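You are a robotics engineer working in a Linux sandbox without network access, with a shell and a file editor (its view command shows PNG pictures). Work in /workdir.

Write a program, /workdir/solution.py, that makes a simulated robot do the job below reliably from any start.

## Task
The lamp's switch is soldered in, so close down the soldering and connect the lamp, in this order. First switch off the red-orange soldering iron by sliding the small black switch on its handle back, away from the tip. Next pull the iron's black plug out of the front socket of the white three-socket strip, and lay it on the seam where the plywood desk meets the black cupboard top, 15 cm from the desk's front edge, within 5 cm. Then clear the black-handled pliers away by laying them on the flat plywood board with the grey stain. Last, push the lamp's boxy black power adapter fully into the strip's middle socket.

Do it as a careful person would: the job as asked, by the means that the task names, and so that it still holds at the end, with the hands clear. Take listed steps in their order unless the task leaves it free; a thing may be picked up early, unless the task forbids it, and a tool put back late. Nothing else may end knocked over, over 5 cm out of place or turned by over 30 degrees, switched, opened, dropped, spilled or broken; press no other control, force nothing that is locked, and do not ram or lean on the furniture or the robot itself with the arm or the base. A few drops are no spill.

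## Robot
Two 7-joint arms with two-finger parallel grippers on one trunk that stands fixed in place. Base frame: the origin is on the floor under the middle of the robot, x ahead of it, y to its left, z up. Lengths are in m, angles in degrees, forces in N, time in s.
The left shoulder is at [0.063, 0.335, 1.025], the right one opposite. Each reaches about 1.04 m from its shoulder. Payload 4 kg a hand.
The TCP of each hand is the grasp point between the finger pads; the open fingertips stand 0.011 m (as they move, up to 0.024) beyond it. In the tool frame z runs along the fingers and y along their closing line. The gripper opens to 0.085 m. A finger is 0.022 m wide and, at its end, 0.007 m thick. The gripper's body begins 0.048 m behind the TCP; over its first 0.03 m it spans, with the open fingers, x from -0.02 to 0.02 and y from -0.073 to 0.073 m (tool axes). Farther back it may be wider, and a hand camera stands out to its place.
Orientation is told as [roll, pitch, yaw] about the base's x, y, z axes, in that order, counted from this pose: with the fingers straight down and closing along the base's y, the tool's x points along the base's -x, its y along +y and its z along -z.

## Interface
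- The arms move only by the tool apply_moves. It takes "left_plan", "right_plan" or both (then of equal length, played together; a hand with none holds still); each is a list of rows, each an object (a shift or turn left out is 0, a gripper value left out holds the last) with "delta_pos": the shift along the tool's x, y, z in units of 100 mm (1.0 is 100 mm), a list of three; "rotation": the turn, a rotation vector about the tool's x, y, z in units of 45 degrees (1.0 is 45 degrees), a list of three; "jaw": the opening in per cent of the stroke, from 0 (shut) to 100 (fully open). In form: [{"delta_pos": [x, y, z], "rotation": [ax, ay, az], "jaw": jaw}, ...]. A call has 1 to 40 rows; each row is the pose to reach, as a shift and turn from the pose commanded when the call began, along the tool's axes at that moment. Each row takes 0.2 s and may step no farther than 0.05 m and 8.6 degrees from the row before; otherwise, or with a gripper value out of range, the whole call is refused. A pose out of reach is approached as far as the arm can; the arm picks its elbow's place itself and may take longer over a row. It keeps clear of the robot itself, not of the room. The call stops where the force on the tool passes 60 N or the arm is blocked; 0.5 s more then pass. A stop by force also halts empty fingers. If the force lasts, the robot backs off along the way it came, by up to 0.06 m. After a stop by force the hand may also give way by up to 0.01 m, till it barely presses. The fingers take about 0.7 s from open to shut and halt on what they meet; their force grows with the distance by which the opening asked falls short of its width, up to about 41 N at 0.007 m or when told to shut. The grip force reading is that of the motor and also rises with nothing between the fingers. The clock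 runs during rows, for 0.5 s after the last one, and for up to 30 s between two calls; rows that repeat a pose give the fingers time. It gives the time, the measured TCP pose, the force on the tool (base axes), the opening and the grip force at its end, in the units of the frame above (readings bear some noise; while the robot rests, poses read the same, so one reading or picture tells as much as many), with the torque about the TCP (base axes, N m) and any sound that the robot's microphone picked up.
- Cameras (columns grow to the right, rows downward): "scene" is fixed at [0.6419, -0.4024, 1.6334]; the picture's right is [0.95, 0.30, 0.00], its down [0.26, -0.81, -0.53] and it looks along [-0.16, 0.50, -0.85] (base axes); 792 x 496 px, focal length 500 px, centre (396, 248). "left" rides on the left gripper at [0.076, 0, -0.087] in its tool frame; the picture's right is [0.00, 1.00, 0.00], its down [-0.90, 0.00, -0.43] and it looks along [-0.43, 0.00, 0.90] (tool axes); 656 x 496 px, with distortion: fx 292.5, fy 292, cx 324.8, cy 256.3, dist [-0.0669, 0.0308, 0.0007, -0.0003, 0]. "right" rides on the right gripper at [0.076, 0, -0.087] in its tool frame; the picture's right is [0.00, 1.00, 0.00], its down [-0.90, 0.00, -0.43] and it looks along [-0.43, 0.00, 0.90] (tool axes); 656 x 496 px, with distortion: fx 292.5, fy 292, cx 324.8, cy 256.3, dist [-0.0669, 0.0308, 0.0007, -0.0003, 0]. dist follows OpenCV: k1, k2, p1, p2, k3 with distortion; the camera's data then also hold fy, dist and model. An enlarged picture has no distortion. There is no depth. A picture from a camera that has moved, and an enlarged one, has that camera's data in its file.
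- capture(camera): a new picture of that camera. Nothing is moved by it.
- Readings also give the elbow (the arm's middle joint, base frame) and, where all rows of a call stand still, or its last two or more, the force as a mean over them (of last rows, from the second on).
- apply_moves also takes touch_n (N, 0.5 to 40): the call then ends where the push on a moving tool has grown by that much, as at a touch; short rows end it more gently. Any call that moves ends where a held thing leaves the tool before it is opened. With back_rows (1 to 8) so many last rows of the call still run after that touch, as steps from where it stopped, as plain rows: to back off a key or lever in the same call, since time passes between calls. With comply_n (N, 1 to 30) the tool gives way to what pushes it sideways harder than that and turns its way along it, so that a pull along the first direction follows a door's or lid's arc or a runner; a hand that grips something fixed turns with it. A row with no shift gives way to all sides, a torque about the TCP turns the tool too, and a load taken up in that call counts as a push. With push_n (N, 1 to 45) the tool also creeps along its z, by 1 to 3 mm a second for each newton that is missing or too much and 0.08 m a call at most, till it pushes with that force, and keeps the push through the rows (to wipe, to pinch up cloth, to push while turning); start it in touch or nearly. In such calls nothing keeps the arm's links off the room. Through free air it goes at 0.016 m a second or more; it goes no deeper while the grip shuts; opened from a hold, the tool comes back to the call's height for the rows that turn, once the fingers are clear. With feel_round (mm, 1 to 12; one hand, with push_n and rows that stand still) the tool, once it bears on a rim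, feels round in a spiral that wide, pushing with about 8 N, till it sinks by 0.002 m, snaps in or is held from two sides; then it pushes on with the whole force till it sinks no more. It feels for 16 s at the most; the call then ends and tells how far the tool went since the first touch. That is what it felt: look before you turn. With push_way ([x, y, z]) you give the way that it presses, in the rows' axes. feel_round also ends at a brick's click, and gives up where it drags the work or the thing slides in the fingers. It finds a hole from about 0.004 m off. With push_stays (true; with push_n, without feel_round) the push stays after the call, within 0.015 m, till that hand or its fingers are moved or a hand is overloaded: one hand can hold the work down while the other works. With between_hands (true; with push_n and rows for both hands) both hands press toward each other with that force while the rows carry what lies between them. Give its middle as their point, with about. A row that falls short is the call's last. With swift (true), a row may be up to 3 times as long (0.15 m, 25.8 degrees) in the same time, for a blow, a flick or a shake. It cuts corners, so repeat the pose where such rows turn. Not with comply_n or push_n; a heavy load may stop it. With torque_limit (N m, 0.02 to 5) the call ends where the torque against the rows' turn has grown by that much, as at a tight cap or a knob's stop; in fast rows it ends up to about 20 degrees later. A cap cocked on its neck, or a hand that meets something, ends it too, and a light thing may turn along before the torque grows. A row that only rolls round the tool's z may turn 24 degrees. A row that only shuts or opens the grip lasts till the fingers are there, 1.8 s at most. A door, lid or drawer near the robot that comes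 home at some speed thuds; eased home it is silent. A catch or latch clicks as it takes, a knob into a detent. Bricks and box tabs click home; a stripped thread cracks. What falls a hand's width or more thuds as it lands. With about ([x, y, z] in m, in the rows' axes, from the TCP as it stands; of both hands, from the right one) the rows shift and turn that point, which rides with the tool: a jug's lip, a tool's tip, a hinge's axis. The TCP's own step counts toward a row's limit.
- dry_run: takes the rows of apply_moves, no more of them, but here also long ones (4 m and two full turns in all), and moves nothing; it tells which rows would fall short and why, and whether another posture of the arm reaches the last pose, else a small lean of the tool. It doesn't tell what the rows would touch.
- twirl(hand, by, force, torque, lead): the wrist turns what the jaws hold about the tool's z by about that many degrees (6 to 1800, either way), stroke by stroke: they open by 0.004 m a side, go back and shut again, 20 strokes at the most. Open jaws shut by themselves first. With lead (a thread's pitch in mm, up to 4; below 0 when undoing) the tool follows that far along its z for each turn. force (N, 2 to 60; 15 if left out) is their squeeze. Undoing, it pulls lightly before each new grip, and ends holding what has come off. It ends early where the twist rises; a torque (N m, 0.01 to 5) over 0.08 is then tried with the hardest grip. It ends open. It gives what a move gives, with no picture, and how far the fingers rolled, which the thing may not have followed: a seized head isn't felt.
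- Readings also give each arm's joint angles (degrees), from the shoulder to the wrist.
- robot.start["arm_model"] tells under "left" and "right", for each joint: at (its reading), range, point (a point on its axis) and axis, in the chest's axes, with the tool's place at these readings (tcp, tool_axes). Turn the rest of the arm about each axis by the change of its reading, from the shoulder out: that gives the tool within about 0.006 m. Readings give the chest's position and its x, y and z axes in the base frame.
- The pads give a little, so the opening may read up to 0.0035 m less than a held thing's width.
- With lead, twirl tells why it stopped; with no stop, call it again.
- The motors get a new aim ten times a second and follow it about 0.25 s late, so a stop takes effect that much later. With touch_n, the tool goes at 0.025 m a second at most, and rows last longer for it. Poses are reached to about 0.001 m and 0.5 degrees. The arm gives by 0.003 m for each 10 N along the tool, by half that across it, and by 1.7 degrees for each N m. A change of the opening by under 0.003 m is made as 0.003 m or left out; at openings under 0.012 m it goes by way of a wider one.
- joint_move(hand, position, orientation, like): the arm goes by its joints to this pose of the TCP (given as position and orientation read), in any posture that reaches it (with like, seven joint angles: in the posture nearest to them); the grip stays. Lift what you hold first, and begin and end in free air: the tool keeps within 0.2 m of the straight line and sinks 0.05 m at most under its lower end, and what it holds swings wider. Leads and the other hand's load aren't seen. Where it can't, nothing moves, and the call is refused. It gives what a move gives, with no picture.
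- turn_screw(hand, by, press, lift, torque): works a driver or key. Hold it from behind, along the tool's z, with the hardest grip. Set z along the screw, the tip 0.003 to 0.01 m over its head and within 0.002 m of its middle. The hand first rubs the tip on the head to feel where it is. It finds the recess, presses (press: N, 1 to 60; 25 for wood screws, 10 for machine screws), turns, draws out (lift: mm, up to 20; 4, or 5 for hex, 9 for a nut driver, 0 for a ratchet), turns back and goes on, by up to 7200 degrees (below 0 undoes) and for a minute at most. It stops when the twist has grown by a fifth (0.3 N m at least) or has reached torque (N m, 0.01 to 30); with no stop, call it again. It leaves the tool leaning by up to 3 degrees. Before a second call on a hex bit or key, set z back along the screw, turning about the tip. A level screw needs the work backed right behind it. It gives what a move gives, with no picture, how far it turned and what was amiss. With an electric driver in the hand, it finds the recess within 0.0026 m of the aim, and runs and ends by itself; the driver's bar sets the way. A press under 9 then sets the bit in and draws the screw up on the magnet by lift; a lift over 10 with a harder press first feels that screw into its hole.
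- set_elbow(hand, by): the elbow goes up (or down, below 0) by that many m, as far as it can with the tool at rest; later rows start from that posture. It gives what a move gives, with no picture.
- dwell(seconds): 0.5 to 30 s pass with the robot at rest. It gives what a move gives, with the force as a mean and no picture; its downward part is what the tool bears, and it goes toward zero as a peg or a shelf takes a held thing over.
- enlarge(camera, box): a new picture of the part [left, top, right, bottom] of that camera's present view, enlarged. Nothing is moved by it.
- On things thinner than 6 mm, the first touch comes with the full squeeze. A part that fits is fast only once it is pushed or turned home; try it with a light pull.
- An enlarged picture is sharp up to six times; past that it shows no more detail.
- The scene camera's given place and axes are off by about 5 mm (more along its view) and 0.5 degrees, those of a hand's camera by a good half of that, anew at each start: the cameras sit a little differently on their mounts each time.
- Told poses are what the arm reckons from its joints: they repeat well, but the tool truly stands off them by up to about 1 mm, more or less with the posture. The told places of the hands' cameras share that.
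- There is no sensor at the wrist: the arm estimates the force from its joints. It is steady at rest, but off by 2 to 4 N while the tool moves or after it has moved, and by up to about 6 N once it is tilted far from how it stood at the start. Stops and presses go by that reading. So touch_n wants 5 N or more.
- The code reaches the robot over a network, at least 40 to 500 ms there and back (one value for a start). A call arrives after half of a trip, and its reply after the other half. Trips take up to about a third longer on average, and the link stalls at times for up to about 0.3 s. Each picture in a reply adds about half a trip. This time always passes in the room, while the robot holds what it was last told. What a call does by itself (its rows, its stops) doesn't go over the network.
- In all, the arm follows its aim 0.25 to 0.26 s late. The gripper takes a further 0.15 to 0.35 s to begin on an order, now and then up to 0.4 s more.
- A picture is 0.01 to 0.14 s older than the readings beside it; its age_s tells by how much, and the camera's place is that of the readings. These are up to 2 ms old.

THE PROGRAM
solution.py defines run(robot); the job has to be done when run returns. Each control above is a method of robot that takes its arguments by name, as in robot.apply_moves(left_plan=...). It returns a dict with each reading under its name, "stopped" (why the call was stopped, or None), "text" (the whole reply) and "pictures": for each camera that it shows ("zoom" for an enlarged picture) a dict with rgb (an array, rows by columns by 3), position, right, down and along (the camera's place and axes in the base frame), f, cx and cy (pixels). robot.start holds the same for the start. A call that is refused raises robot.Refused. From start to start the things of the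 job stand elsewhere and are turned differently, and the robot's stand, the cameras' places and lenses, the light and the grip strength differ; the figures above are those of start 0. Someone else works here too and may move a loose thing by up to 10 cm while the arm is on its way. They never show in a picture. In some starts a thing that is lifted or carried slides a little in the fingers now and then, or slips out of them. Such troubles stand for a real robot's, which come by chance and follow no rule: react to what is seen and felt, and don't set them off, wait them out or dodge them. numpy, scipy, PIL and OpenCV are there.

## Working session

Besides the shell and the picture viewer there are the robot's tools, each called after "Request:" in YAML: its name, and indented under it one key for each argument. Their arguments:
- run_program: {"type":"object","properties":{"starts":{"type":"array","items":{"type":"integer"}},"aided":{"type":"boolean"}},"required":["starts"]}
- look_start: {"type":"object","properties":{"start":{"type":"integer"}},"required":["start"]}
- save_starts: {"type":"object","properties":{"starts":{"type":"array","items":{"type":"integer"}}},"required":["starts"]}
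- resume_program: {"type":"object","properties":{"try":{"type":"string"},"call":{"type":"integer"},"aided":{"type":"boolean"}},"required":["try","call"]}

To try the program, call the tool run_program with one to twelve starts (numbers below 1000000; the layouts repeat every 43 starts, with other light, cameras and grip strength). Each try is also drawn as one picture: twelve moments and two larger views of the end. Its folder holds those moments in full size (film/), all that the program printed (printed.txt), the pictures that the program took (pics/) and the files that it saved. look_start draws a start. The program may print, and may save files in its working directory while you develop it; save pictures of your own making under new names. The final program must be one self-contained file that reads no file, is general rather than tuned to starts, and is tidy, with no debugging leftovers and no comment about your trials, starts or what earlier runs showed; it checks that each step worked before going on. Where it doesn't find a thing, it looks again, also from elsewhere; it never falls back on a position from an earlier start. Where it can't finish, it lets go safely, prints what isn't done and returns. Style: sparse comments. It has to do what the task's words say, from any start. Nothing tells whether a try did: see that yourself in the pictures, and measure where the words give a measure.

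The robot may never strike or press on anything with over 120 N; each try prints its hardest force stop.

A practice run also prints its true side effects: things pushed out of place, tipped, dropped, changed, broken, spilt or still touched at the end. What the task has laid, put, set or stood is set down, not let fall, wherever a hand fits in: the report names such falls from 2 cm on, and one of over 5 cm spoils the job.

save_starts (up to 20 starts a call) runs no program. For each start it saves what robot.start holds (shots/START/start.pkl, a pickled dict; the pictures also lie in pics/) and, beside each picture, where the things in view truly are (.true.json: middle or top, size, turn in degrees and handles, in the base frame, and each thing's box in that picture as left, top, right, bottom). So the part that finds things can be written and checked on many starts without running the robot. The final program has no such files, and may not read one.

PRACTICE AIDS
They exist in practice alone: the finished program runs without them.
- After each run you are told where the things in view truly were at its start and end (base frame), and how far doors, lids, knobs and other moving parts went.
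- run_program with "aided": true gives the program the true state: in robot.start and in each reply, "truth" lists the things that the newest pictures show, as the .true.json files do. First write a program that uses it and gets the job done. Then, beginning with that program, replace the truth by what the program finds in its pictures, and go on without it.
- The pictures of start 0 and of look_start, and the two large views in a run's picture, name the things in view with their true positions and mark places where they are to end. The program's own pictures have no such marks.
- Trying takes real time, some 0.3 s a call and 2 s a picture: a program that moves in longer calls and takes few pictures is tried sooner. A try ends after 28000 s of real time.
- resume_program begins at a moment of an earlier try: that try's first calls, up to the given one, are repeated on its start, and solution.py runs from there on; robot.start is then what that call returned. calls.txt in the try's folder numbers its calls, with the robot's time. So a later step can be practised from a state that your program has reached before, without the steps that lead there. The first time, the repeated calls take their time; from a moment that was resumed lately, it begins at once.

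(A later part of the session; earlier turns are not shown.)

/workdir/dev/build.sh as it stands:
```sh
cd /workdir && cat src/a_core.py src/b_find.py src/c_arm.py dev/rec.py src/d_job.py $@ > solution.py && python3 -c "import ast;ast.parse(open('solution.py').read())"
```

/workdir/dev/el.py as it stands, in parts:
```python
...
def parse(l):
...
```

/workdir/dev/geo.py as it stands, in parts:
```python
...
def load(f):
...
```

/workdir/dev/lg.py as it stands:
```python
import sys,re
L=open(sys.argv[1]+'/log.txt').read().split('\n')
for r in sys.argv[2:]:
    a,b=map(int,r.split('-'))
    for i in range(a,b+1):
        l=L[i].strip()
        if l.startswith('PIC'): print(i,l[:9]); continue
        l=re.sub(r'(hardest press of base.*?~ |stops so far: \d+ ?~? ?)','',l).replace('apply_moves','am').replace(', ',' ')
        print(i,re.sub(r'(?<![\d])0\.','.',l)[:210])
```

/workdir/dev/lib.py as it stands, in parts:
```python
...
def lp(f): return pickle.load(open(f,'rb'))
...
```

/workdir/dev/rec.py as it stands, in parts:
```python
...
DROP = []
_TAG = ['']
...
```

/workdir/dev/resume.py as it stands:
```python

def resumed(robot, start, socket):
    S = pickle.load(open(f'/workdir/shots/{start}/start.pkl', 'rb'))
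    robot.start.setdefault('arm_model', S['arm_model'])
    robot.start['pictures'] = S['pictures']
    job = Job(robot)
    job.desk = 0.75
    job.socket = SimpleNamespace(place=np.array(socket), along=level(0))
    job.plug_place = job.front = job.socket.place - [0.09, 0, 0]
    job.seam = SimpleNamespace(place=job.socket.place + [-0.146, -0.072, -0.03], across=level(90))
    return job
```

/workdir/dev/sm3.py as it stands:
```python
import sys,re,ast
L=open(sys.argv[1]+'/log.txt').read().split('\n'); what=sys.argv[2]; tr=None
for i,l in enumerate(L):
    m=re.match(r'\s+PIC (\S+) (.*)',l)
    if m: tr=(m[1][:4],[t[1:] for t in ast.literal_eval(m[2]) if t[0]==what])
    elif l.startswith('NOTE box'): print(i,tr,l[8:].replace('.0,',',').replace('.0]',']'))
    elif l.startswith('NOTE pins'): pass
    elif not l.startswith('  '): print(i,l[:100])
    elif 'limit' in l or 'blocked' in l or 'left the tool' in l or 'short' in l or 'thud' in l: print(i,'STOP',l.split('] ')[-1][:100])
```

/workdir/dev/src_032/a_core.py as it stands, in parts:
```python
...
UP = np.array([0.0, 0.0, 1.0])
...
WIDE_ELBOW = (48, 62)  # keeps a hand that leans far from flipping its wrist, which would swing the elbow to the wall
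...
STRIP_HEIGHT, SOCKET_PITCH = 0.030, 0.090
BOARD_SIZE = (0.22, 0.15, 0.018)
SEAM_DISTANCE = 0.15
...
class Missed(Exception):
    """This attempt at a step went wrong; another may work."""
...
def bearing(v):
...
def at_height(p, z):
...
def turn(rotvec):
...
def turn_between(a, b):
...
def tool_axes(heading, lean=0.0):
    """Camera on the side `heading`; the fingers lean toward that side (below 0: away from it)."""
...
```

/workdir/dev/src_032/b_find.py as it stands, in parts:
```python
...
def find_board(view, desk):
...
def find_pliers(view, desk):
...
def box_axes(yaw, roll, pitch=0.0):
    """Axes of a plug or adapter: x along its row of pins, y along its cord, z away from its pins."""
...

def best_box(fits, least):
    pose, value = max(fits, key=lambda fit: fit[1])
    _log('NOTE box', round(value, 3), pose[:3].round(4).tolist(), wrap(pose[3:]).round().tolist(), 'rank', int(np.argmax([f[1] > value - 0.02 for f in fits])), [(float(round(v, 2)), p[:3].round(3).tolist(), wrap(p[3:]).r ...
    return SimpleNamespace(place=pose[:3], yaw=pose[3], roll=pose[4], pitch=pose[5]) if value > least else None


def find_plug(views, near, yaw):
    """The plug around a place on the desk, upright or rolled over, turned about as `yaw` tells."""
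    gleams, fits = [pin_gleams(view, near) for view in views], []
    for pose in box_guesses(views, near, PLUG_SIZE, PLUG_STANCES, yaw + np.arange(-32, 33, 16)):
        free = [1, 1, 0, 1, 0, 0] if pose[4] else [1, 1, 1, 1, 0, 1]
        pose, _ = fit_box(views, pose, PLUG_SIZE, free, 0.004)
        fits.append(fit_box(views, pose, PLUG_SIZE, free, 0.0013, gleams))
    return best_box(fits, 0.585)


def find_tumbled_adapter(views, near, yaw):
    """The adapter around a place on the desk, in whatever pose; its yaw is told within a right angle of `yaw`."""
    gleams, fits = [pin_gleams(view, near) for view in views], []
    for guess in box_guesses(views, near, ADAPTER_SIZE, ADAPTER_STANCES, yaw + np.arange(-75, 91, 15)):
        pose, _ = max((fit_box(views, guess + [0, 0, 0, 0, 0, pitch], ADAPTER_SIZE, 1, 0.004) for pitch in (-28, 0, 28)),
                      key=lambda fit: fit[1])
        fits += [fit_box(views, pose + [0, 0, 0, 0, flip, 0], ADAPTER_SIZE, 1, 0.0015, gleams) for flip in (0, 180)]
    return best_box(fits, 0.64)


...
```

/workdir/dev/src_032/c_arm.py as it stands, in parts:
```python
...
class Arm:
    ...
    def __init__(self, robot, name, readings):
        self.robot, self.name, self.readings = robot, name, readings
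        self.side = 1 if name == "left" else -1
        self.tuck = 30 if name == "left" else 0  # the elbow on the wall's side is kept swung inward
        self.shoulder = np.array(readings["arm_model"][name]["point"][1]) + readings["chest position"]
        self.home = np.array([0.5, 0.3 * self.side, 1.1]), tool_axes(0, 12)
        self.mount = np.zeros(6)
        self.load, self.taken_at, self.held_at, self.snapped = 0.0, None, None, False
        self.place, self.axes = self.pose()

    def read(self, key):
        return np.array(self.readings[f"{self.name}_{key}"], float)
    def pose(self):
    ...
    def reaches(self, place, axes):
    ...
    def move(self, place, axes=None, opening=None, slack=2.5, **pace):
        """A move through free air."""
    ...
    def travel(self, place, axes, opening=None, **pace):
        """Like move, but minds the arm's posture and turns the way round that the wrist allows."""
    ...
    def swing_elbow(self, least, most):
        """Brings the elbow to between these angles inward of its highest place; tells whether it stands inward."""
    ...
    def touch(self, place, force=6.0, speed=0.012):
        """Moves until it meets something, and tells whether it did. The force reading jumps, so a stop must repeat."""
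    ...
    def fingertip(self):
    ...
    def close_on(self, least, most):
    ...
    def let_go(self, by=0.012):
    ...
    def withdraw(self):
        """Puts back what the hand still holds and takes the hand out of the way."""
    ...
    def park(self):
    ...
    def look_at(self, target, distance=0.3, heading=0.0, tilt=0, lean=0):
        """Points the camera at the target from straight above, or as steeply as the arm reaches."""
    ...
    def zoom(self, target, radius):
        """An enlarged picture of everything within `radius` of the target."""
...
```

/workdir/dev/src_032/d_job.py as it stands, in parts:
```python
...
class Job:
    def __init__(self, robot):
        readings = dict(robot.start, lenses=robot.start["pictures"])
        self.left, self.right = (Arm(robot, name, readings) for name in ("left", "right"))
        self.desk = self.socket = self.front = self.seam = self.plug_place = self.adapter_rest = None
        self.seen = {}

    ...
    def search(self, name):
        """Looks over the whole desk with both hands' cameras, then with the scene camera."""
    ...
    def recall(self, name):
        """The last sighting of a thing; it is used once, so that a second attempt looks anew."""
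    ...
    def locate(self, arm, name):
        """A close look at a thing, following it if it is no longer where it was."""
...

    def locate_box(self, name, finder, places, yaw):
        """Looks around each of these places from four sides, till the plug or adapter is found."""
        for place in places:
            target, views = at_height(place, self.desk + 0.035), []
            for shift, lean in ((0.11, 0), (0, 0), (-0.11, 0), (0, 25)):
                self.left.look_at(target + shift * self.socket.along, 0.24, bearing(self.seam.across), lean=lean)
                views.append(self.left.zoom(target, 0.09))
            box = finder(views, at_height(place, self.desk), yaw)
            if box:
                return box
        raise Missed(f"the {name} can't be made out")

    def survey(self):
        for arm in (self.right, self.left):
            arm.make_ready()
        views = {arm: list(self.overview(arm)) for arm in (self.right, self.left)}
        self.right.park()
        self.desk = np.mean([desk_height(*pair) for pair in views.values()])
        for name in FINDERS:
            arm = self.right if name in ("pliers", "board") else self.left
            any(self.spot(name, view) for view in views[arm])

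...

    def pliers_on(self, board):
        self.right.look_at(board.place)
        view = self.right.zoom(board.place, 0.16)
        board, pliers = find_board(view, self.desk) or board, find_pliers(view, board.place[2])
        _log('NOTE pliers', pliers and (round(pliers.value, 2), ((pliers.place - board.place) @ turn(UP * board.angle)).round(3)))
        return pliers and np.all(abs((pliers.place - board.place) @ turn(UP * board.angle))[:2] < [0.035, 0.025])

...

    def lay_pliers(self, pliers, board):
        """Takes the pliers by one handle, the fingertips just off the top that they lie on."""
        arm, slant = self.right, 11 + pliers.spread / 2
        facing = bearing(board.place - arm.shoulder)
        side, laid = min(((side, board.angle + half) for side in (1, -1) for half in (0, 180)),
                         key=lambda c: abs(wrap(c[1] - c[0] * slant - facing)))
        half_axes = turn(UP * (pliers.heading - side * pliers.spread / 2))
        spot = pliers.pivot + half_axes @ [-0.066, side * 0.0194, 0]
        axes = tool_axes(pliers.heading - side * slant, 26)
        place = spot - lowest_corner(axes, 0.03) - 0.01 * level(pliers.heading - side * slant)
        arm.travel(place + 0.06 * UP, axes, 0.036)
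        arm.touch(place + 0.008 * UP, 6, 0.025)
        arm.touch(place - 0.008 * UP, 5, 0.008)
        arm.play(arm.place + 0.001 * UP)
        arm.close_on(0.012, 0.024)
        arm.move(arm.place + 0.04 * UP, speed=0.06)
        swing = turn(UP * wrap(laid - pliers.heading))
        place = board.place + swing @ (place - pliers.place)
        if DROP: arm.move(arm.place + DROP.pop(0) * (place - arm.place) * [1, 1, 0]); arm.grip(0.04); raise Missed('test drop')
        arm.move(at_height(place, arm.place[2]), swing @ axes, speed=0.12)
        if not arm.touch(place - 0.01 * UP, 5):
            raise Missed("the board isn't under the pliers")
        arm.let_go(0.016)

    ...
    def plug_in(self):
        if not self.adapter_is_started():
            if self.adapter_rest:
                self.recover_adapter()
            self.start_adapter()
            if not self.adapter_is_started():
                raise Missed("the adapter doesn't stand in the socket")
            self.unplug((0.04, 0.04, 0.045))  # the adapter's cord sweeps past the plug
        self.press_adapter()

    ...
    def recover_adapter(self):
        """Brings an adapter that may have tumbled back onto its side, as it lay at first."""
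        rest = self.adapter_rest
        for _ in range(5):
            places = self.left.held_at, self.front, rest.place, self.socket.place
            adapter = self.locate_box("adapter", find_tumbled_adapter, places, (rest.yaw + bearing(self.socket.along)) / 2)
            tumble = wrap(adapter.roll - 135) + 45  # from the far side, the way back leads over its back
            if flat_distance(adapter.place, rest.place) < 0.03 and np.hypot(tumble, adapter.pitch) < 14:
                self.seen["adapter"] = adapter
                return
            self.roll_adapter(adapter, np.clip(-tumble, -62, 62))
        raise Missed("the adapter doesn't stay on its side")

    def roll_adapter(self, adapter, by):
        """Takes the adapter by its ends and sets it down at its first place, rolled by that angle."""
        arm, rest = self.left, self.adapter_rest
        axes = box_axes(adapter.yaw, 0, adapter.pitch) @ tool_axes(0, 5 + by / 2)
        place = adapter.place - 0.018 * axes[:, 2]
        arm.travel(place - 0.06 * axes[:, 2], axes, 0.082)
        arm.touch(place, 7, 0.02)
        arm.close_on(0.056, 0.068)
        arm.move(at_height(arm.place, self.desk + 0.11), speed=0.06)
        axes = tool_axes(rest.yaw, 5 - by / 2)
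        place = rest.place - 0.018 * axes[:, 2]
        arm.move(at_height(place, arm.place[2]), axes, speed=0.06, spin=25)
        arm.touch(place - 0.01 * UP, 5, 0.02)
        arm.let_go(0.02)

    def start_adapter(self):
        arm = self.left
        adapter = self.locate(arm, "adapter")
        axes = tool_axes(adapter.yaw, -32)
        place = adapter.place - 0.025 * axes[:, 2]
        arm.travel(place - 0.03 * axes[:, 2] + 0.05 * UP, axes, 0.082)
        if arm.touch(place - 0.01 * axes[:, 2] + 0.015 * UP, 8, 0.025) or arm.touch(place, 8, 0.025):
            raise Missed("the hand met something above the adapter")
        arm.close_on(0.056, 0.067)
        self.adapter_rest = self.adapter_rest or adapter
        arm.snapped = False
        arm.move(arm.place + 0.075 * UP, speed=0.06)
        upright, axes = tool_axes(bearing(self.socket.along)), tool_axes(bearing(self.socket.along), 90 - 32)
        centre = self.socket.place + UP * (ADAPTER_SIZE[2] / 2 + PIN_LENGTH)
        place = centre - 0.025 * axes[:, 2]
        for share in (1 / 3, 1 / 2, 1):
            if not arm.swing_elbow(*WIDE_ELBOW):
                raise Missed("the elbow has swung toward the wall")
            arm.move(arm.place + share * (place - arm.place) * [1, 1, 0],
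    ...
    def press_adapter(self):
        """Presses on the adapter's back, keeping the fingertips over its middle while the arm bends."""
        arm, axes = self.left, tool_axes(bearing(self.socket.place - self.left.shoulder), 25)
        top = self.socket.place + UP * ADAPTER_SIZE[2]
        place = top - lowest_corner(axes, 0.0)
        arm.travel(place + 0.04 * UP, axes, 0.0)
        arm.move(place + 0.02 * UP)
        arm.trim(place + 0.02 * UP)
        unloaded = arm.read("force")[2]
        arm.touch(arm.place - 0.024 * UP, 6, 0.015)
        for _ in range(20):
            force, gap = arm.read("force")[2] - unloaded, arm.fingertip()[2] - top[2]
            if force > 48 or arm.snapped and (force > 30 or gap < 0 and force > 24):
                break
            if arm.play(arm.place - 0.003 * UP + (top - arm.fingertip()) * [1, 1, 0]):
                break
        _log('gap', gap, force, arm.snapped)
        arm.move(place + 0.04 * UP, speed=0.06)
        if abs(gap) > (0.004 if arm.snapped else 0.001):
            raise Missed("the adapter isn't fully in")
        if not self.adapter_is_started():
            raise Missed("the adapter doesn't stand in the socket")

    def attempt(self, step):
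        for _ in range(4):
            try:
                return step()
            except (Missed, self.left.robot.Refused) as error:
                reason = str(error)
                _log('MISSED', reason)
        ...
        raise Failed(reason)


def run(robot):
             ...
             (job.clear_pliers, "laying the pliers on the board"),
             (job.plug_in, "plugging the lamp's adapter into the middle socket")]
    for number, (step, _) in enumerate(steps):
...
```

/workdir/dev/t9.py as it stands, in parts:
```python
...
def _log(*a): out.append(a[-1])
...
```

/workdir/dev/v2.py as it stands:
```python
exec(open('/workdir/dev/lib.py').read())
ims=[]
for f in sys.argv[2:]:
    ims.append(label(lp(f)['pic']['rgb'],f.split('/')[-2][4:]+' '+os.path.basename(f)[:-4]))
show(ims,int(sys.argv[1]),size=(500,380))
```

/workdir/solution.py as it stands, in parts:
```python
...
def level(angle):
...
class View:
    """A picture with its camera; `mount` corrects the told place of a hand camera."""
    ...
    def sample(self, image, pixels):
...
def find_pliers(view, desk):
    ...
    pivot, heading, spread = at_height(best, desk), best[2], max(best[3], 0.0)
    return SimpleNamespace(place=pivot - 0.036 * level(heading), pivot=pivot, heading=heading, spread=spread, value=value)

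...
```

View /workdir/dev/m1.png

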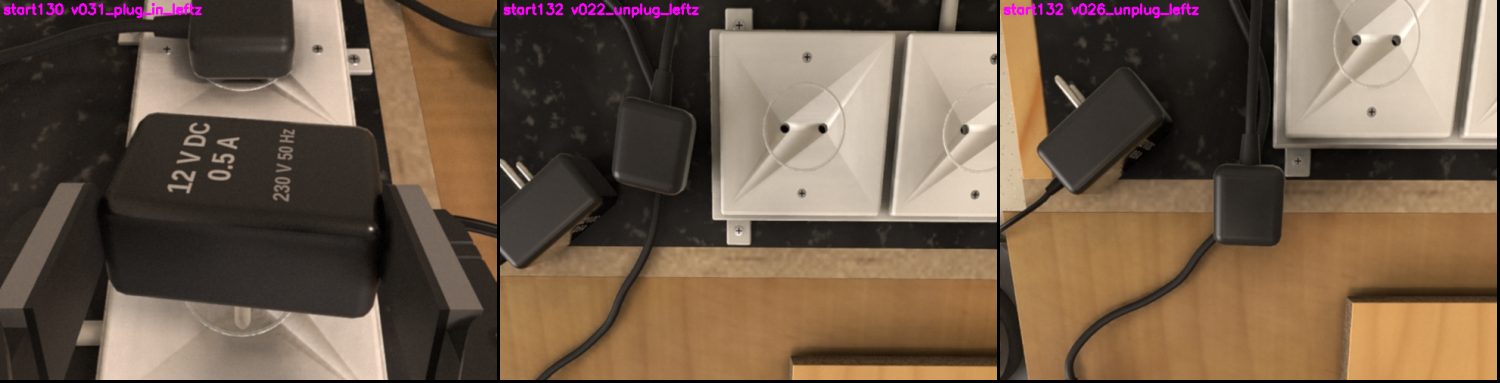

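```bash
cd /workdir && python3 - <<'E'
b=open('src/b_find.py').read()
b=b.replace("def best_box(fits, least):","def best_box(fits, clear):").replace("roll=pose[4], pitch=pose[5]) if value > least else None","roll=pose[4], pitch=pose[5], clarity=value / clear)")
b=b.replace("best_box(fits, 0.585)","best_box(fits, 0.6)").replace("best_box(fits, 0.64)","best_box(fits, 0.66)")
open('src/b_find.py','w').write(b)
d=open('src/d_job.py').read()
old=d[d.index('    def locate_box('):d.index('    def survey(')]
new='''    def locate_box(self, name, finder, places, yaw):
        """Looks around each of these places from four sides, till the plug or adapter shows clearly."""
        boxes = []
        for place in places:
            target, views = at_height(place, self.desk + 0.035), []
            for shift, lean in ((0.11, 0), (0, 0), (-0.11, 0), (0, 25)):
                self.left.look_at(target + shift * self.socket.along, 0.24, bearing(self.seam.across), lean=lean)
                views.append(self.left.zoom(target, 0.09))
            boxes.append(finder(views, at_height(place, self.desk), yaw))
            if boxes[-1].clarity > 1:
                break
        best = max(boxes, key=lambda box: box.clarity)
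        if best.clarity < 0.91:
            raise Missed(f"the {name} can't be made out")
        return best

'''
d=d.replace(old,new)
d=d.replace('''        axes = box_axes(adapter.yaw, 0, adapter.pitch) @ tool_axes(0, 5 + by / 2)
        place = adapter.place - 0.018 * axes[:, 2]
''','''        for lean in np.arange(5 + by / 2, 45, 3):
            axes = box_axes(adapter.yaw, 0, adapter.pitch) @ tool_axes(0, lean)
            place = adapter.place - 0.018 * axes[:, 2]
            if arm.reaches(place, axes) and arm.reaches(place - 0.06 * axes[:, 2], axes):
                break
''')
d=d.replace('''        """Takes the adapter by its ends and sets it down at its first place, rolled by that angle."""''','''        """Takes the adapter by its ends and sets it down at its first place, rolled by that angle as far as in reach."""''')
d=d.replace('''            if self.adapter_rest:
                self.recover_adapter()
''','''            if self.adapter_rest:
                self.recover_adapter()
            else:
                self.adapter_rest = self.seen["adapter"] = self.recall("adapter")
''')
d=d.replace("        self.adapter_rest = self.adapter_rest or adapter\n","")
d=d.replace("places = self.left.held_at, self.front, rest.place, self.socket.place","places = self.left.held_at, rest.place, self.front, self.socket.place")
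d=d.replace("        for _ in range(20):\n            force, gap","        for _ in range(26):\n            force, gap")
d=d.replace("(top - arm.fingertip()) * [1, 1, 0]):\n","(top - arm.fingertip()) * [1, 1, 0]) and not arm.snapped:\n")
d=d.replace("    def attempt(self, step):\n        for _ in range(4):","    def attempt(self, step):\n        for _ in range(6):")
open('src/d_job.py','w').write(d)
E
grep -n "held_at" src/*.py; grep -E 'enlarge|capture' runs/032_start131/calls.txt | awk '{printf "%d:%s ", NR-1, $1}' | cut -d' ' -f27-44; python3 dev/lg.py runs/032_start131 198-206 | cut -c1-70
```

```text
src/c_arm.py:15:        self.load, self.taken_at, self.held_at, self.snapped = 0.0, None, None, False
src/c_arm.py:63:                self.held_at = self.fingertip()
src/d_job.py:267:            places = self.left.held_at, rest.place, self.front, self.socket.place
26:119 27:121 28:139 29:143 30:146 31:160 32:163 33:166 34:168 35:170 36:172 37:189 38:192 39:195 40:197 41:199 42:213 43:216
198 am right [.4965 -.3001 1.1299] [-.1 11.9 179.7] F [2.7 1.9 1.9] w 
199 am right [.4965 -.3001 1.1299] [-.1 11.8 179.7] F [2.6 2.1 1.7] w 
200 am right [.5002 -.2994 1.0997] [-.1 11.8 179.7] F [2.2 2.6 -.7] w 
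201 am left [.7002 .2425 .8939] [-11.1 28.1 157.6] F [2.5 -1.0 -2.4] w
202 am left [.7001 .2425 .9945] [-11.1 28.1 157.5] F [-.9 .1 -1.2] w .
203 am left [.4999 .2999 1.0993] [.1 12.3 179.9] F [.4 .2 -1.5] w .085
204 am left [.7329 .2602 .9427] [-.1 8.1 180.0] F [-.4 -1.7 .8] w .085
205 PIC v037_
206 set_elbow left [.7327 .2606 .9429] [-.1 8.0 -180.0] F [-1.1 1.0 -1
```

```bash
cd /workdir && python3 - <<'E'
c=open('src/c_arm.py').read()
c=c.replace("        self.load, self.taken_at, self.held_at, self.snapped = 0.0, None, None, False\n        self.place, self.axes = self.pose()\n","        self.place, self.axes = self.pose()\n        self.load, self.taken_at, self.held_at, self.snapped = 0.0, None, self.place, False\n")
open('src/c_arm.py','w').write(c)
E
cat > dev/ex13.py <<'E'

def run(robot):
    job = resumed(robot, 0, SOCKET); _TAG[0] = 'plug_in'; arm = job.left
    arm.mount = pickle.load(open(MOUNT, 'rb'))['mount']
    job.plug_place = job.seam.place
    job.adapter_rest = SimpleNamespace(place=job.socket.place + [-0.224, -0.041, -0.01], yaw=-51)
    arm.held_at = np.array(HELD)
    job.attempt(job.recover_adapter)
    for offset, yaw, roll in PUTS:
        _log('== put', offset, yaw, roll)
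        a = job.seen.pop('adapter'); axes = tool_axes(a.yaw, -30); place = at_height(a.place, 0.77) - 0.022 * axes[:, 2]
        try:
            arm.travel(place + 0.05 * UP, axes, 0.082); arm.touch(place, 8, 0.025); arm.close_on(0.056, 0.067)
            arm.move(arm.place + 0.075 * UP, speed=0.06)
            axes = tool_axes(yaw, 60 - roll); place = job.socket.place + offset - 0.022 * axes[:, 2]
            for share in (1 / 3, 1 / 2, 1):
                arm.swing_elbow(*WIDE_ELBOW)
                arm.move(arm.place + share * (place - arm.place) * [1, 1, 0], arm.axes @ turn(share * turn_between(arm.axes, axes)), speed=0.06, spin=25)
            arm.touch(place - 0.02 * UP, 5, 0.02); arm.let_go(0.02)
        except Missed as e: _log('MISSED', e); arm.withdraw()
        _log('== set')
        job.attempt(job.recover_adapter)
    job.attempt(job.plug_in)
    job.left.park()
E
cat > dev/cfg.py <<'E'

SOCKET=[0.795,0.26,0.78]; MOUNT='/workdir/runs/032_start131/v037_plug_in_leftz.pkl'; HELD=[0.72,0.24,0.85]
PUTS=[([-0.04,0.0,0.033],0,0), ([-0.147,0.012,0.02],-30,80), ([-0.0,0.015,0.033],-10,10)]
E
sh dev/build.sh dev/resume.py dev/cfg.py dev/ex13.py
```

```text
(no output)
```

Request:
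resume_program:
  try: "032_start131"
  call: 187
  aided: true

```text
start 131: the program ran to its end; ended at 1107 s after 261 calls; force stops 0; side effects: none; picture: runs/033_start131/film.png
truly, at the start (base frame, m): soldering iron plug middle [0.705, 0.26, 0.783], turned -180.0 degrees; flat-nose pliers middle [0.624, -0.299, 0.756], turned -90.0 degrees; plywood offcut middle [0.78, 0.02, 0.759], turned -90.0 degrees; lamp power adapter middle [0.566, 0.225, 0.77], turned -58.0 degrees; socket middle [0.795, 0.26, 0.776], turned 180.0 degrees; wired switch rocker middle [0.492, -0.229, 0.765], turned to -8.0 degrees (shut -8.0, open 8.0); wired rocker switch middle [0.498, -0.222, 0.759], turned -36.0 degrees
truly, at the end (base frame, m): soldering iron switch middle [0.518, -0.047, 0.784], slid to -0.0 (shut 0.0, open 0.007); soldering iron plug middle [0.644, 0.186, 0.771], turned 177.0 degrees; flat-nose pliers middle [0.756, 0.023, 0.774], turned -10.0 degrees; plywood offcut middle [0.78, 0.02, 0.759], turned -90.0 degrees; lamp power adapter middle [0.795, 0.26, 0.786], turned 0.0 degrees; socket middle [0.795, 0.26, 0.776], turned 180.0 degrees; wired switch rocker middle [0.487, -0.227, 0.761], turned to -8.0 degrees (shut -8.0, open 8.0); wired rocker switch middle [0.493, -0.219, 0.756], turned -39.0 degrees; switch wire middle [0.532, -0.192, 0.755]; threaded heat-shrink sleeve middle [0.556, -0.188, 0.757], turned -148.0 degrees; lamp return wire middle [0.531, -0.187, 0.754]; soldering iron cord middle [0.612, 0.355, 0.756]; threaded heat-shrink sleeve middle [0.553, -0.184, 0.753], turned -167.0 degrees; lamp lead fork middle [0.575, -0.17, 0.756], turned -133.0 degrees; wooden stick middle [0.56, -0.49, 0.752], turned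 -76.0 degrees; loose heat-shrink sleeve middle [0.663, -0.156, 0.752], turned -18.0 degrees
truly, parts that move: wired switch rocker turns from -8 (shut) to 8 (open) degrees: -8 at the start, -8 to -8 on the way, -8 at the end; pliers handle turns from 0 (shut) to 44 (open) degrees: 41 at the start, 39.8 to 41 on the way, 40 at the end; heat gun switch slides from 0 (shut) to 9 (open) mm: 0 at the start, 0 to 0 on the way, 0 at the end; pine drawer slides from 0 (shut) to 360 (open) mm: 0 at the start, 0 to 0 on the way, 0 at the end; soldering iron switch slides from 0 (shut) to 7 (open) mm: -0 at the start, -0 to -0 on the way, -0 at the end
```

```bash
cd /workdir && python3 dev/sm3.py runs/033_start131 adapter
```

```text
12 ('v003', [([0.722, 0.233, 0.804], 150.0, 180)])  0.926 [0.7217, 0.2338, 0.7977] [-30, -180, -0] rank 3 [(0.75, [0.722, 0.234, 0.797], [-30, -1, -1])]
33 ('v007', [([0.582, 0.205, 0.776], 133.0, 173)])  0.774 [0.5831, 0.2053, 0.7712] [-46, 172, 2] rank 25 [(0.61, [0.583, 0.205, 0.77], [-46, -8, 2])]
55 ('v011', [([0.565, 0.226, 0.77], -58.0, 90)])  0.822 [0.5711, 0.2202, 0.7735] [-52, 93, 0] rank 0 [(0.55, [0.571, 0.22, 0.774], [-52, -87, -0])]
56 == put [-0.04, 0.0, 0.033] 0 0
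72 == set
85 ('v015', [([0.773, 0.255, 0.8], 83.0, 90)])  0.744 [0.7819, 0.2503, 0.8043] [-27, 81, -1] rank 0 [(0.6, [0.777, 0.253, 0.807], [-28, -8, -1])]
107 ('v019', [([0.563, 0.228, 0.77], -57.0, 90)])  0.79 [0.5691, 0.2224, 0.773] [-50, 90, 0] rank 2 [(0.58, [0.568, 0.226, 0.773], [-46, 125, 10])]
108 == put [-0.147, 0.012, 0.02] -30 80
122 == set
132 ('v023', [([0.593, 0.267, 0.773], 19.0, 89)])  0.76 [0.5985, 0.2599, 0.7774] [-59, 90, 4] rank 4 [(0.56, [0.689, 0.284, 0.773], [-90, 30, -1])]
156 ('v027', [([0.565, 0.226, 0.77], -57.0, 90)])  0.82 [0.5707, 0.2196, 0.7737] [-51, 93, 1] rank 0 [(0.55, [0.567, 0.218, 0.782], [-64, 57, -23])]
157 == put [-0.0, 0.015, 0.033] -10 10
173 == set
186 ('v031', [([0.808, 0.269, 0.8], -158.0, 90)])  0.809 [0.8159, 0.2651, 0.8028] [-31, 89, -1] rank 0 [(0.65, [0.815, 0.265, 0.803], [-32, -88, -2])]
209 ('v035', [([0.564, 0.228, 0.77], -57.0, 90)])  0.827 [0.5698, 0.2223, 0.7737] [-51, 93, 2] rank 0 [(0.56, [0.57, 0.222, 0.774], [-51, -87, 0])]
221 ('v040', [([0.564, 0.228, 0.77], -57.0, 90)])  0.828 [0.5697, 0.2221, 0.7737] [-51, 93, 1] rank 0 [(0.57, [0.568, 0.221, 0.774], [-65, 129, 28])]
238 NOTE held [-0.4  0.   1.2]
241 touch depth 0.008847981605830113
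243 feel depth 0.014147981605830195
259 ('v047', [([0.795, 0.26, 0.791], 0.0, 1)])  0.667 [0.644, 0.1868, 0.781] [-3, 0, 10] rank 0 [(0.43, [0.614, 0.15, 0.763], [-22, 0, -16])]
276 gap -0.00018932634741763987 24.1 True
283 
```

```bash
cd /workdir && cat > dev/ex14.py <<'E'

def run(robot):
    job = resumed(robot, 0, SOCKET); _TAG[0] = 'pliers'
    job.seen['board'] = SimpleNamespace(place=job.socket.place + [-0.015, -0.24, -0.012])
    job.seen['pliers'] = SimpleNamespace(place=job.socket.place + [-0.171, -0.559, -0.03])
    DROP[:] = DROPS
    try: job.attempt(job.clear_pliers)
    except Failed as e: print(e)
E
cat > dev/cfg.py <<'E'

SOCKET=[0.745,0.36,0.78]; DROPS=[0.3,0.3,0.35,0.7]
E
sh dev/build.sh dev/resume.py dev/cfg.py dev/ex14.py
```

```text
(no output)
```

Request:
resume_program:
  try: "028_start114"
  call: 126
  aided: true

```text
start 114: the program ran to its end; ended at 423 s after 158 calls; force stops 0; side effects: sleeve was pushed out of place; picture: runs/034_start114/film.png
truly, at the start (base frame, m): soldering iron switch middle [0.468, 0.046, 0.784], slid to 0.007 (shut 0.0, open 0.007); soldering iron plug middle [0.655, 0.36, 0.783], turned -180.0 degrees; flat-nose pliers middle [0.574, -0.199, 0.756], turned -90.0 degrees; plywood offcut middle [0.73, 0.12, 0.759], turned -90.0 degrees; lamp power adapter middle [0.516, 0.325, 0.77], turned -58.0 degrees; socket middle [0.745, 0.36, 0.776], turned 180.0 degrees; wired switch rocker middle [0.442, -0.129, 0.765], turned to -8.0 degrees (shut -8.0, open 8.0); switch wire middle [0.485, -0.094, 0.755]; lamp return wire middle [0.483, -0.089, 0.754]; threaded heat-shrink sleeve middle [0.509, -0.089, 0.757], turned -147.0 degrees; wired rocker switch middle [0.448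, -0.122, 0.759], turned -36.0 degrees; twisted wire joint middle [0.433, -0.088, 0.751], turned 134.0 degrees; lamp lead fork middle [0.527, -0.071, 0.756], turned -131.0 degrees; threaded heat-shrink sleeve middle [0.505, -0.085, 0.753], turned -164.0 degrees; soldering iron middle [0.47, 0.061, 0.766], turned -96.0 degrees; solder spool middle [0.574, 0.007, 0.763], turned -20.0 degrees
truly, at the end (base frame, m): soldering iron switch middle [0.468, 0.053, 0.784], slid to -0.0 (shut 0.0, open 0.007); soldering iron plug middle [0.592, 0.287, 0.771], turned 177.0 degrees; flat-nose pliers middle [0.714, 0.051, 0.774], turned -66.0 degrees; plywood offcut middle [0.73, 0.12, 0.759], turned -90.0 degrees; lamp power adapter middle [0.516, 0.325, 0.77], turned -58.0 degrees; socket middle [0.745, 0.36, 0.776], turned 180.0 degrees; wooden stick middle [0.51, -0.39, 0.752], turned -76.0 degrees; spare switch rocker middle [0.597, -0.404, 0.762], turned to -8.0 degrees (shut -8.0, open 8.0); spare rocker switch middle [0.606, -0.4, 0.76], turned -65.0 degrees; soldering iron cord middle [0.562, 0.456, 0.756]; wired switch rocker middle [0.437, -0.127, 0.761], turned to -8.0 degrees (shut -8.0, open 8.0); wired rocker switch middle [0.444, -0.121, 0.756], turned -41.0 degrees; threaded heat-shrink sleeve middle [0.51, -0.092, 0.759], turned -148.0 degrees; switch wire middle [0.484, -0.095, 0.756]; soldering iron middle [0.469, 0.06, 0.766], turned -95.0 degrees; lamp return wire middle [0.483, -0.091, 0.755]
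truly, parts that move: soldering iron switch slides from 0 (shut) to 7 (open) mm: 7 at the start, -0 to 7 on the way, -0 at the end; wired switch rocker turns from -8 (shut) to 8 (open) degrees: -8 at the start, -8 to -8 on the way, -8 at the end; pliers handle turns from 0 (shut) to 44 (open) degrees: 41 at the start, 12.2 to 41 on the way, 12.2 at the end; spare switch rocker turns from -8 (shut) to 8 (open) degrees: -8 at the start, -8 to -8 on the way, -8 at the end; heat gun switch slides from 0 (shut) to 9 (open) mm: 0 at the start, 0 to 0 on the way, 0 at the end; pine drawer slides from 0 (shut) to 360 (open) mm: 0 at the start, 0 to 0 on the way, 0 at the end
the board can't be seen
```

```bash
cd /workdir && d=$(ls -d runs/034_*) && python3 dev/sm3.py $d ' pliers'; grep PIC $d/log.txt | sed -E "s/.*PIC (v[0-9]+_pliers_[a-z]+).*' pliers', (\[[^]]*\], [^)]*)\).*/\1 \2/" | cut -c1-80
```

```text
5 NOTE pliers None
20 MISSED test drop
32 NOTE pliers None
47 MISSED test drop
58 NOTE pliers None
73 MISSED test drop
84 NOTE pliers (np.float64(0.73), array([ 0.147, -0.036,  0.   ]))
99 MISSED test drop
131 MISSED the board can't be seen
160 MISSED the board can't be seen
168 
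v000_pliers_rightz [0.574, -0.199, 0.756], -90.0, 0
v001_pliers_rightz [0.574, -0.199, 0.756], -90.0, 0
v002_pliers_rightz [0.574, -0.199, 0.756], -90.0, 0
v003_pliers_right [0.574, -0.199, 0.756], -90.0, 0
v004_pliers_rightz [0.574, -0.199, 0.756], -90.0, 0
v005_pliers_rightz [0.616, -0.112, 0.756], -92.0, 0
v006_pliers_rightz [0.616, -0.112, 0.756], -92.0, 0
v007_pliers_rightz [0.616, -0.112, 0.756], -92.0, 0
v008_pliers_right [0.616, -0.112, 0.756], -92.0, 0
v009_pliers_rightz [0.616, -0.112, 0.756], -92.0, 0
v010_pliers_rightz [0.644, -0.066, 0.758], -74.0, 4
v011_pliers_rightz [0.644, -0.066, 0.758], -74.0, 4
v012_pliers_rightz [0.644, -0.066, 0.758], -74.0, 4
v013_pliers_right [0.644, -0.066, 0.758], -74.0, 4
v014_pliers_rightz [0.644, -0.066, 0.758], -74.0, 4
v015_pliers_rightz [0.677, -0.023, 0.756], -68.0, 0
v016_pliers_rightz [0.677, -0.023, 0.756], -68.0, 0
v017_pliers_rightz [0.677, -0.023, 0.756], -68.0, 0
v018_pliers_right [0.677, -0.023, 0.756], -68.0, 0
v019_pliers_rightz [0.677, -0.023, 0.756], -68.0, 0
v020_pliers_rightz [0.714, 0.051, 0.774], -66.0, 0
v021_pliers_right [0.714, 0.051, 0.774], -66.0, 0
v022_pliers_right [0.714, 0.051, 0.774], -66.0, 0
v023_pliers_right [0.714, 0.051, 0.774], -66.0, 0
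v024_pliers_right [0.714, 0.051, 0.774], -66.0, 0
v025_pliers_left [0.714, 0.051, 0.774], -66.0, 0
v026_pliers_left [0.714, 0.051, 0.774], -66.0, 0
v027_pliers_left [0.714, 0.051, 0.774], -66.0, 0
v028_pliers_scene [0.714, 0.051, 0.774], -66.0, 0
v029_pliers_right [0.714, 0.051, 0.774], -66.0, 0
v030_pliers_right [0.714, 0.051, 0.774], -66.0, 0
v031_pliers_right [0.714, 0.051, 0.774], -66.0, 0
v032_pliers_left [0.714, 0.051, 0.774], -66.0, 0
v033_pliers_left [0.714, 0.051, 0.774], -66.0, 0
v034_pliers_left [0.714, 0.051, 0.774], -66.0, 0
v035_pliers_scene [0.714, 0.051, 0.774], -66.0, 0
```

```bash
cd /workdir && d=$(ls -d runs/034_*) && python3 dev/v2.py 3 $d/v003*.pkl $d/v008*.pkl $d/v013*.pkl $d/v018*.pkl $d/v020*.pkl $d/v021*.pkl
```

```text
(no output)
```

View /workdir/dev/m1.png

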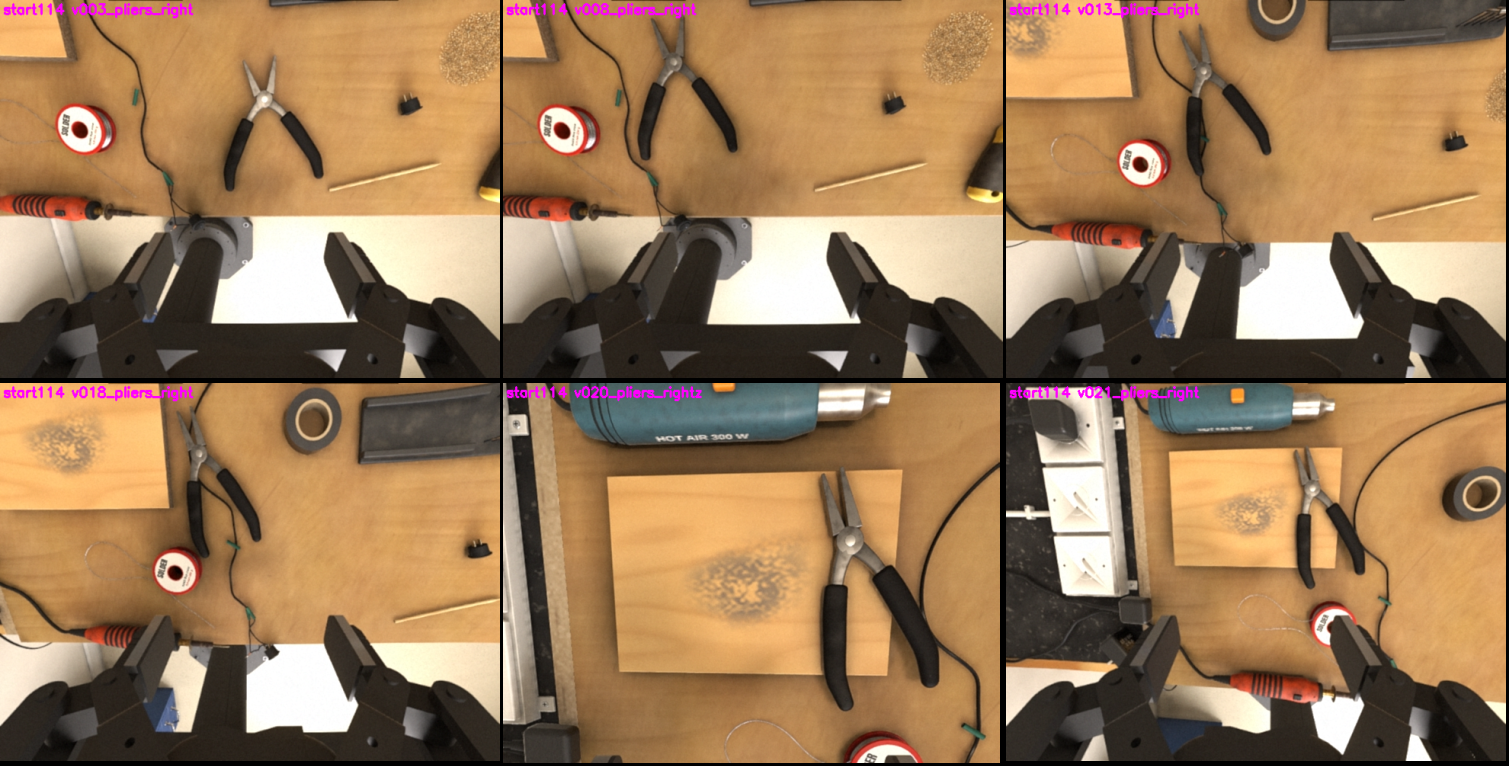

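```bash
cd /workdir && python3 - <<'E'
d=open('src/d_job.py').read()
old=d[d.index('    def pliers_on('):d.index('    def lay_pliers(')]
new='''    def look_over_board(self):
        """The pliers if they lie on the board, and whether about in its middle. They may hide the board's outline."""
        self.right.look_at(self.board.place)
        view = self.right.zoom(self.board.place, 0.16)
        self.board = board = find_board(view, self.desk) or self.board
        pliers = find_pliers(view, board.place[2])
        offset = abs((pliers.place - board.place) @ turn(UP * board.angle)) if pliers else np.inf
        _log('NOTE pliers', pliers and (round(pliers.value, 2), offset.round(3)))
        return pliers if np.all(offset < BOARD_SIZE / 2) else None, np.all(offset < BOARD_SIZE / 6)

    def clear_pliers(self):
        self.left.park()
        self.board = self.board or self.locate(self.right, "board")
        pliers, in_place = self.look_over_board()
        if not in_place:
            self.lay_pliers(pliers or self.locate(self.right, "pliers"), self.board)
            if not self.look_over_board()[1]:
                raise Missed("the pliers don't lie on the board")
        self.right.park()

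'''
d=d.replace(old,new).replace("self.seam = self.plug_place = self.adapter_rest = None","self.seam = self.board = self.plug_place = self.adapter_rest = None")
open('src/d_job.py','w').write(d)
a=open('src/a_core.py').read()
a=a.replace("BOARD_SIZE = (0.22, 0.15, 0.018)","BOARD_SIZE = np.array([0.22, 0.15, 0.018])")
open('src/a_core.py','w').write(a)
E
cat > dev/cfg.py <<'E'

SOCKET=[0.745,0.36,0.78]; DROPS=[0.66,0.3,0.3]
E
sh dev/build.sh dev/resume.py dev/cfg.py dev/ex14.py
```

```text
(no output)
```

Request:
resume_program:
  try: "028_start114"
  call: 126
  aided: true

```text
start 114: the program ran to its end; ended at 354 s after 99 calls; force stops 0; side effects: none; picture: runs/035_start114/film.png
truly, at the start (base frame, m): soldering iron switch middle [0.468, 0.046, 0.784], slid to 0.007 (shut 0.0, open 0.007); soldering iron plug middle [0.655, 0.36, 0.783], turned -180.0 degrees; flat-nose pliers middle [0.574, -0.199, 0.756], turned -90.0 degrees; plywood offcut middle [0.73, 0.12, 0.759], turned -90.0 degrees; lamp power adapter middle [0.516, 0.325, 0.77], turned -58.0 degrees; socket middle [0.745, 0.36, 0.776], turned 180.0 degrees; wired switch rocker middle [0.442, -0.129, 0.765], turned to -8.0 degrees (shut -8.0, open 8.0); switch wire middle [0.485, -0.094, 0.755]; lamp return wire middle [0.483, -0.089, 0.754]; threaded heat-shrink sleeve middle [0.509, -0.089, 0.757], turned -147.0 degrees; wired rocker switch middle [0.448, -0.122, 0.759], turned -36.0 degrees; twisted wire joint middle [0.433, -0.088, 0.751], turned 134.0 degrees; lamp lead fork middle [0.527, -0.071, 0.756], turned -131.0 degrees; threaded heat-shrink sleeve middle [0.505, -0.085, 0.753], turned -164.0 degrees; soldering iron middle [0.47, 0.061, 0.766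], turned -96.0 degrees; solder spool middle [0.574, 0.007, 0.763], turned -20.0 degrees
truly, at the end (base frame, m): soldering iron switch middle [0.468, 0.053, 0.784], slid to -0.0 (shut 0.0, open 0.007); soldering iron plug middle [0.592, 0.287, 0.771], turned 177.0 degrees; flat-nose pliers middle [0.712, 0.129, 0.774], turned -2.0 degrees; plywood offcut middle [0.73, 0.12, 0.759], turned -90.0 degrees; lamp power adapter middle [0.516, 0.325, 0.77], turned -58.0 degrees; socket middle [0.745, 0.36, 0.776], turned 180.0 degrees; wooden stick middle [0.51, -0.39, 0.752], turned -76.0 degrees; spare switch rocker middle [0.597, -0.404, 0.762], turned to -8.0 degrees (shut -8.0, open 8.0); spare rocker switch middle [0.606, -0.4, 0.76], turned -65.0 degrees; wired switch rocker middle [0.442, -0.129, 0.765], turned to -8.0 degrees (shut -8.0, open 8.0); soldering iron cord middle [0.562, 0.456, 0.756]; wired rocker switch middle [0.448, -0.122, 0.759], turned -36.0 degrees; switch wire middle [0.485, -0.094, 0.755]; threaded heat-shrink sleeve middle [0.508, -0.089, 0.757], turned -146.0 degrees; soldering iron middle [0.469, 0.06, 0.766], turned -95.0 degrees; lamp return wire middle [0.483, -0.089, 0.754]
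truly, parts that move: soldering iron switch slides from 0 (shut) to 7 (open) mm: 7 at the start, -0 to 7 on the way, -0 at the end; wired switch rocker turns from -8 (shut) to 8 (open) degrees: -8 at the start, -8 to -8 on the way, -8 at the end; heat gun switch slides from 0 (shut) to 9 (open) mm: 0 at the start, 0 to 0 on the way, 0 at the end; pliers handle turns from 0 (shut) to 44 (open) degrees: 41 at the start, 20.1 to 41 on the way, 20.6 at the end; spare switch rocker turns from -8 (shut) to 8 (open) degrees: -8 at the start, -8 to -8 on the way, -8 at the end
```

```bash
cd /workdir && d=$(ls -d runs/035_*) && python3 dev/sm3.py $d ' pliers'; grep PIC $d/log.txt | sed -E "s/.*PIC (v[0-9]+_pliers_[a-z]+).*' pliers', (\[[^]]*\], [^)]*)\).*/\1 \2/" | cut -c1-80 | uniq -f1
```

```text
5 NOTE pliers None
20 MISSED test drop
30 NOTE pliers (np.float64(0.68), array([0.146, 0.046, 0.   ]))
47 MISSED test drop
56 NOTE pliers (np.float64(0.74), array([0.123, 0.025, 0.   ]))
72 MISSED test drop
83 NOTE pliers (np.float64(0.74), array([0.117, 0.018, 0.   ]))
105 NOTE pliers (np.float64(0.83), array([0.011, 0.001, 0.   ]))
107 
v000_pliers_rightz [0.574, -0.199, 0.756], -90.0, 0
v005_pliers_rightz [0.674, -0.013, 0.769], -85.0, 15
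v009_pliers_rightz [0.694, 0.011, 0.773], -68.0, 12
v013_pliers_rightz [0.701, 0.025, 0.774], -74.0, 11
v017_pliers_rightz [0.712, 0.129, 0.774], -2.0, 0
```

```bash
cd /workdir && python3 - <<'E'
d=open('src/d_job.py').read()
old=d[d.index('             (job.plug_in,'):]
new='''             (job.plug_in, "plugging the lamp's adapter into the middle socket"),
             (job.left.park, "taking the hand away")]
    for number, (step, _) in enumerate(steps):
        _TAG[0] = step.__name__
        _log('==', step.__name__)
        try:
            job.attempt(step)
        except Failed as error:
            print(f"Stopped, as {error}. Not done: " + "; ".join(words for _, words in steps[number:]) + ".")
            return
'''
d=d.replace(old,new)
open('src/d_job.py','w').write(d)
E
cat > dev/final.py <<'E'
import re,ast
s=''.join(open(f'/workdir/src/{n}.py').read() for n in ('a_core','b_find','c_arm','d_job'))
out=[]; skip=None
for l in s.split('\n'):
    ind=len(l)-len(l.lstrip())
    if skip is not None and l.strip() and ind>skip: continue
    skip=None
    if l.lstrip().startswith(('_log(','_TAG[')): continue
    if l.lstrip().startswith('if DROP'): skip=ind; continue
    out.append(l)
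s='\n'.join(out).replace(', spread=spread, value=value)',', spread=spread)')
ast.parse(s); assert not re.search(r'_log|_TAG|DROP|pickle',s)
open('/workdir/solution.py','w').write(s)
for i,l in enumerate(s.split('\n'),1):
    if len(l)>120: print(i,len(l),l.strip()[:60])
names=set(re.findall(r'(?m)^\s*def (\w+)',s))|set(re.findall(r'\b[A-Z][A-Z_]{2,}\b',s))
print('unused:',[n for n in names if len(re.findall(r'\b'+n+r'\b',s))<2], 'lines',s.count('\n'))
E
python3 dev/final.py; python3 -m pyflakes solution.py 2>&1 | head -5
cat > dev/t12.py <<'E'
exec(open('/workdir/dev/lib.py').read())
import random,warnings,collections,traceback
from multiprocessing import Pool
warnings.simplefilter('ignore')
F=sorted(glob.glob('runs/03[0-5]_*/v*.pkl')); random.seed(1); F=random.sample(F,70)+glob.glob('runs/034_*/v*scene.pkl')[:1]+sorted(glob.glob('runs/034_*/v02[2-7]*.pkl'))
def job(f):
    D=lp(f); v=View(D['pic'],None if 'scene' in f else D['mount']); e=[]
    sock=SimpleNamespace(place=np.array([0.745,0.36,0.78]),along=level(0))
    for fn,arg in [(g,0.75) for g in (find_iron,find_strip,find_seam,find_pliers,find_board,find_adapter)]+[(socket_marks,sock),(adapter_stands_in,sock)]:
        try: fn(v,arg)
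        except Exception as x: e.append((fn.__name__,type(x).__name__,traceback.extract_tb(x.__traceback__)[1].lineno))
    return e
with Pool(2) as p: print(collections.Counter(x for e in p.map(job,F) for x in e))
E
time python3 dev/t12.py
```

```text
32 154 ADAPTER_STANCES = [(0.018 + lift, 0) for lift in (0, 0.012, 
283 121 masks = (plan.morph(plan.morph(blue > share * np.percentile(
398 125 along = level(min(np.arange(-45, 45, 0.5), key=lambda a: np.
499 121 pose, _ = max((fit_box(views, guess + [0, 0, 0, 0, 0, pitch]
508 121 return any(flat_distance(b.middle, socket.place) < 0.005 and
535 128 dark, light = (view.sample(view.light, view.project(centre +
726 121 self.call("joint_move", hand=self.name, position=place.tolis
1023 123 adapter = self.locate_box("adapter", find_tumbled_adapter, p
1032 121 """Takes the adapter by its ends and sets it down at its fir
unused: ['INTER_LINEAR', 'MORPH_ERODE', 'MORPH_TOPHAT', 'BORDER_REPLICATE', 'BORDER_CONSTANT', 'CC_STAT_AREA', 'shift_to_height', 'ZXY', 'INTER_AREA'] lines 1128
python3.13: No module named pyflakes
Counter()
real	0m42.446s
user	1m5.112s
sys	0m2.794s
```

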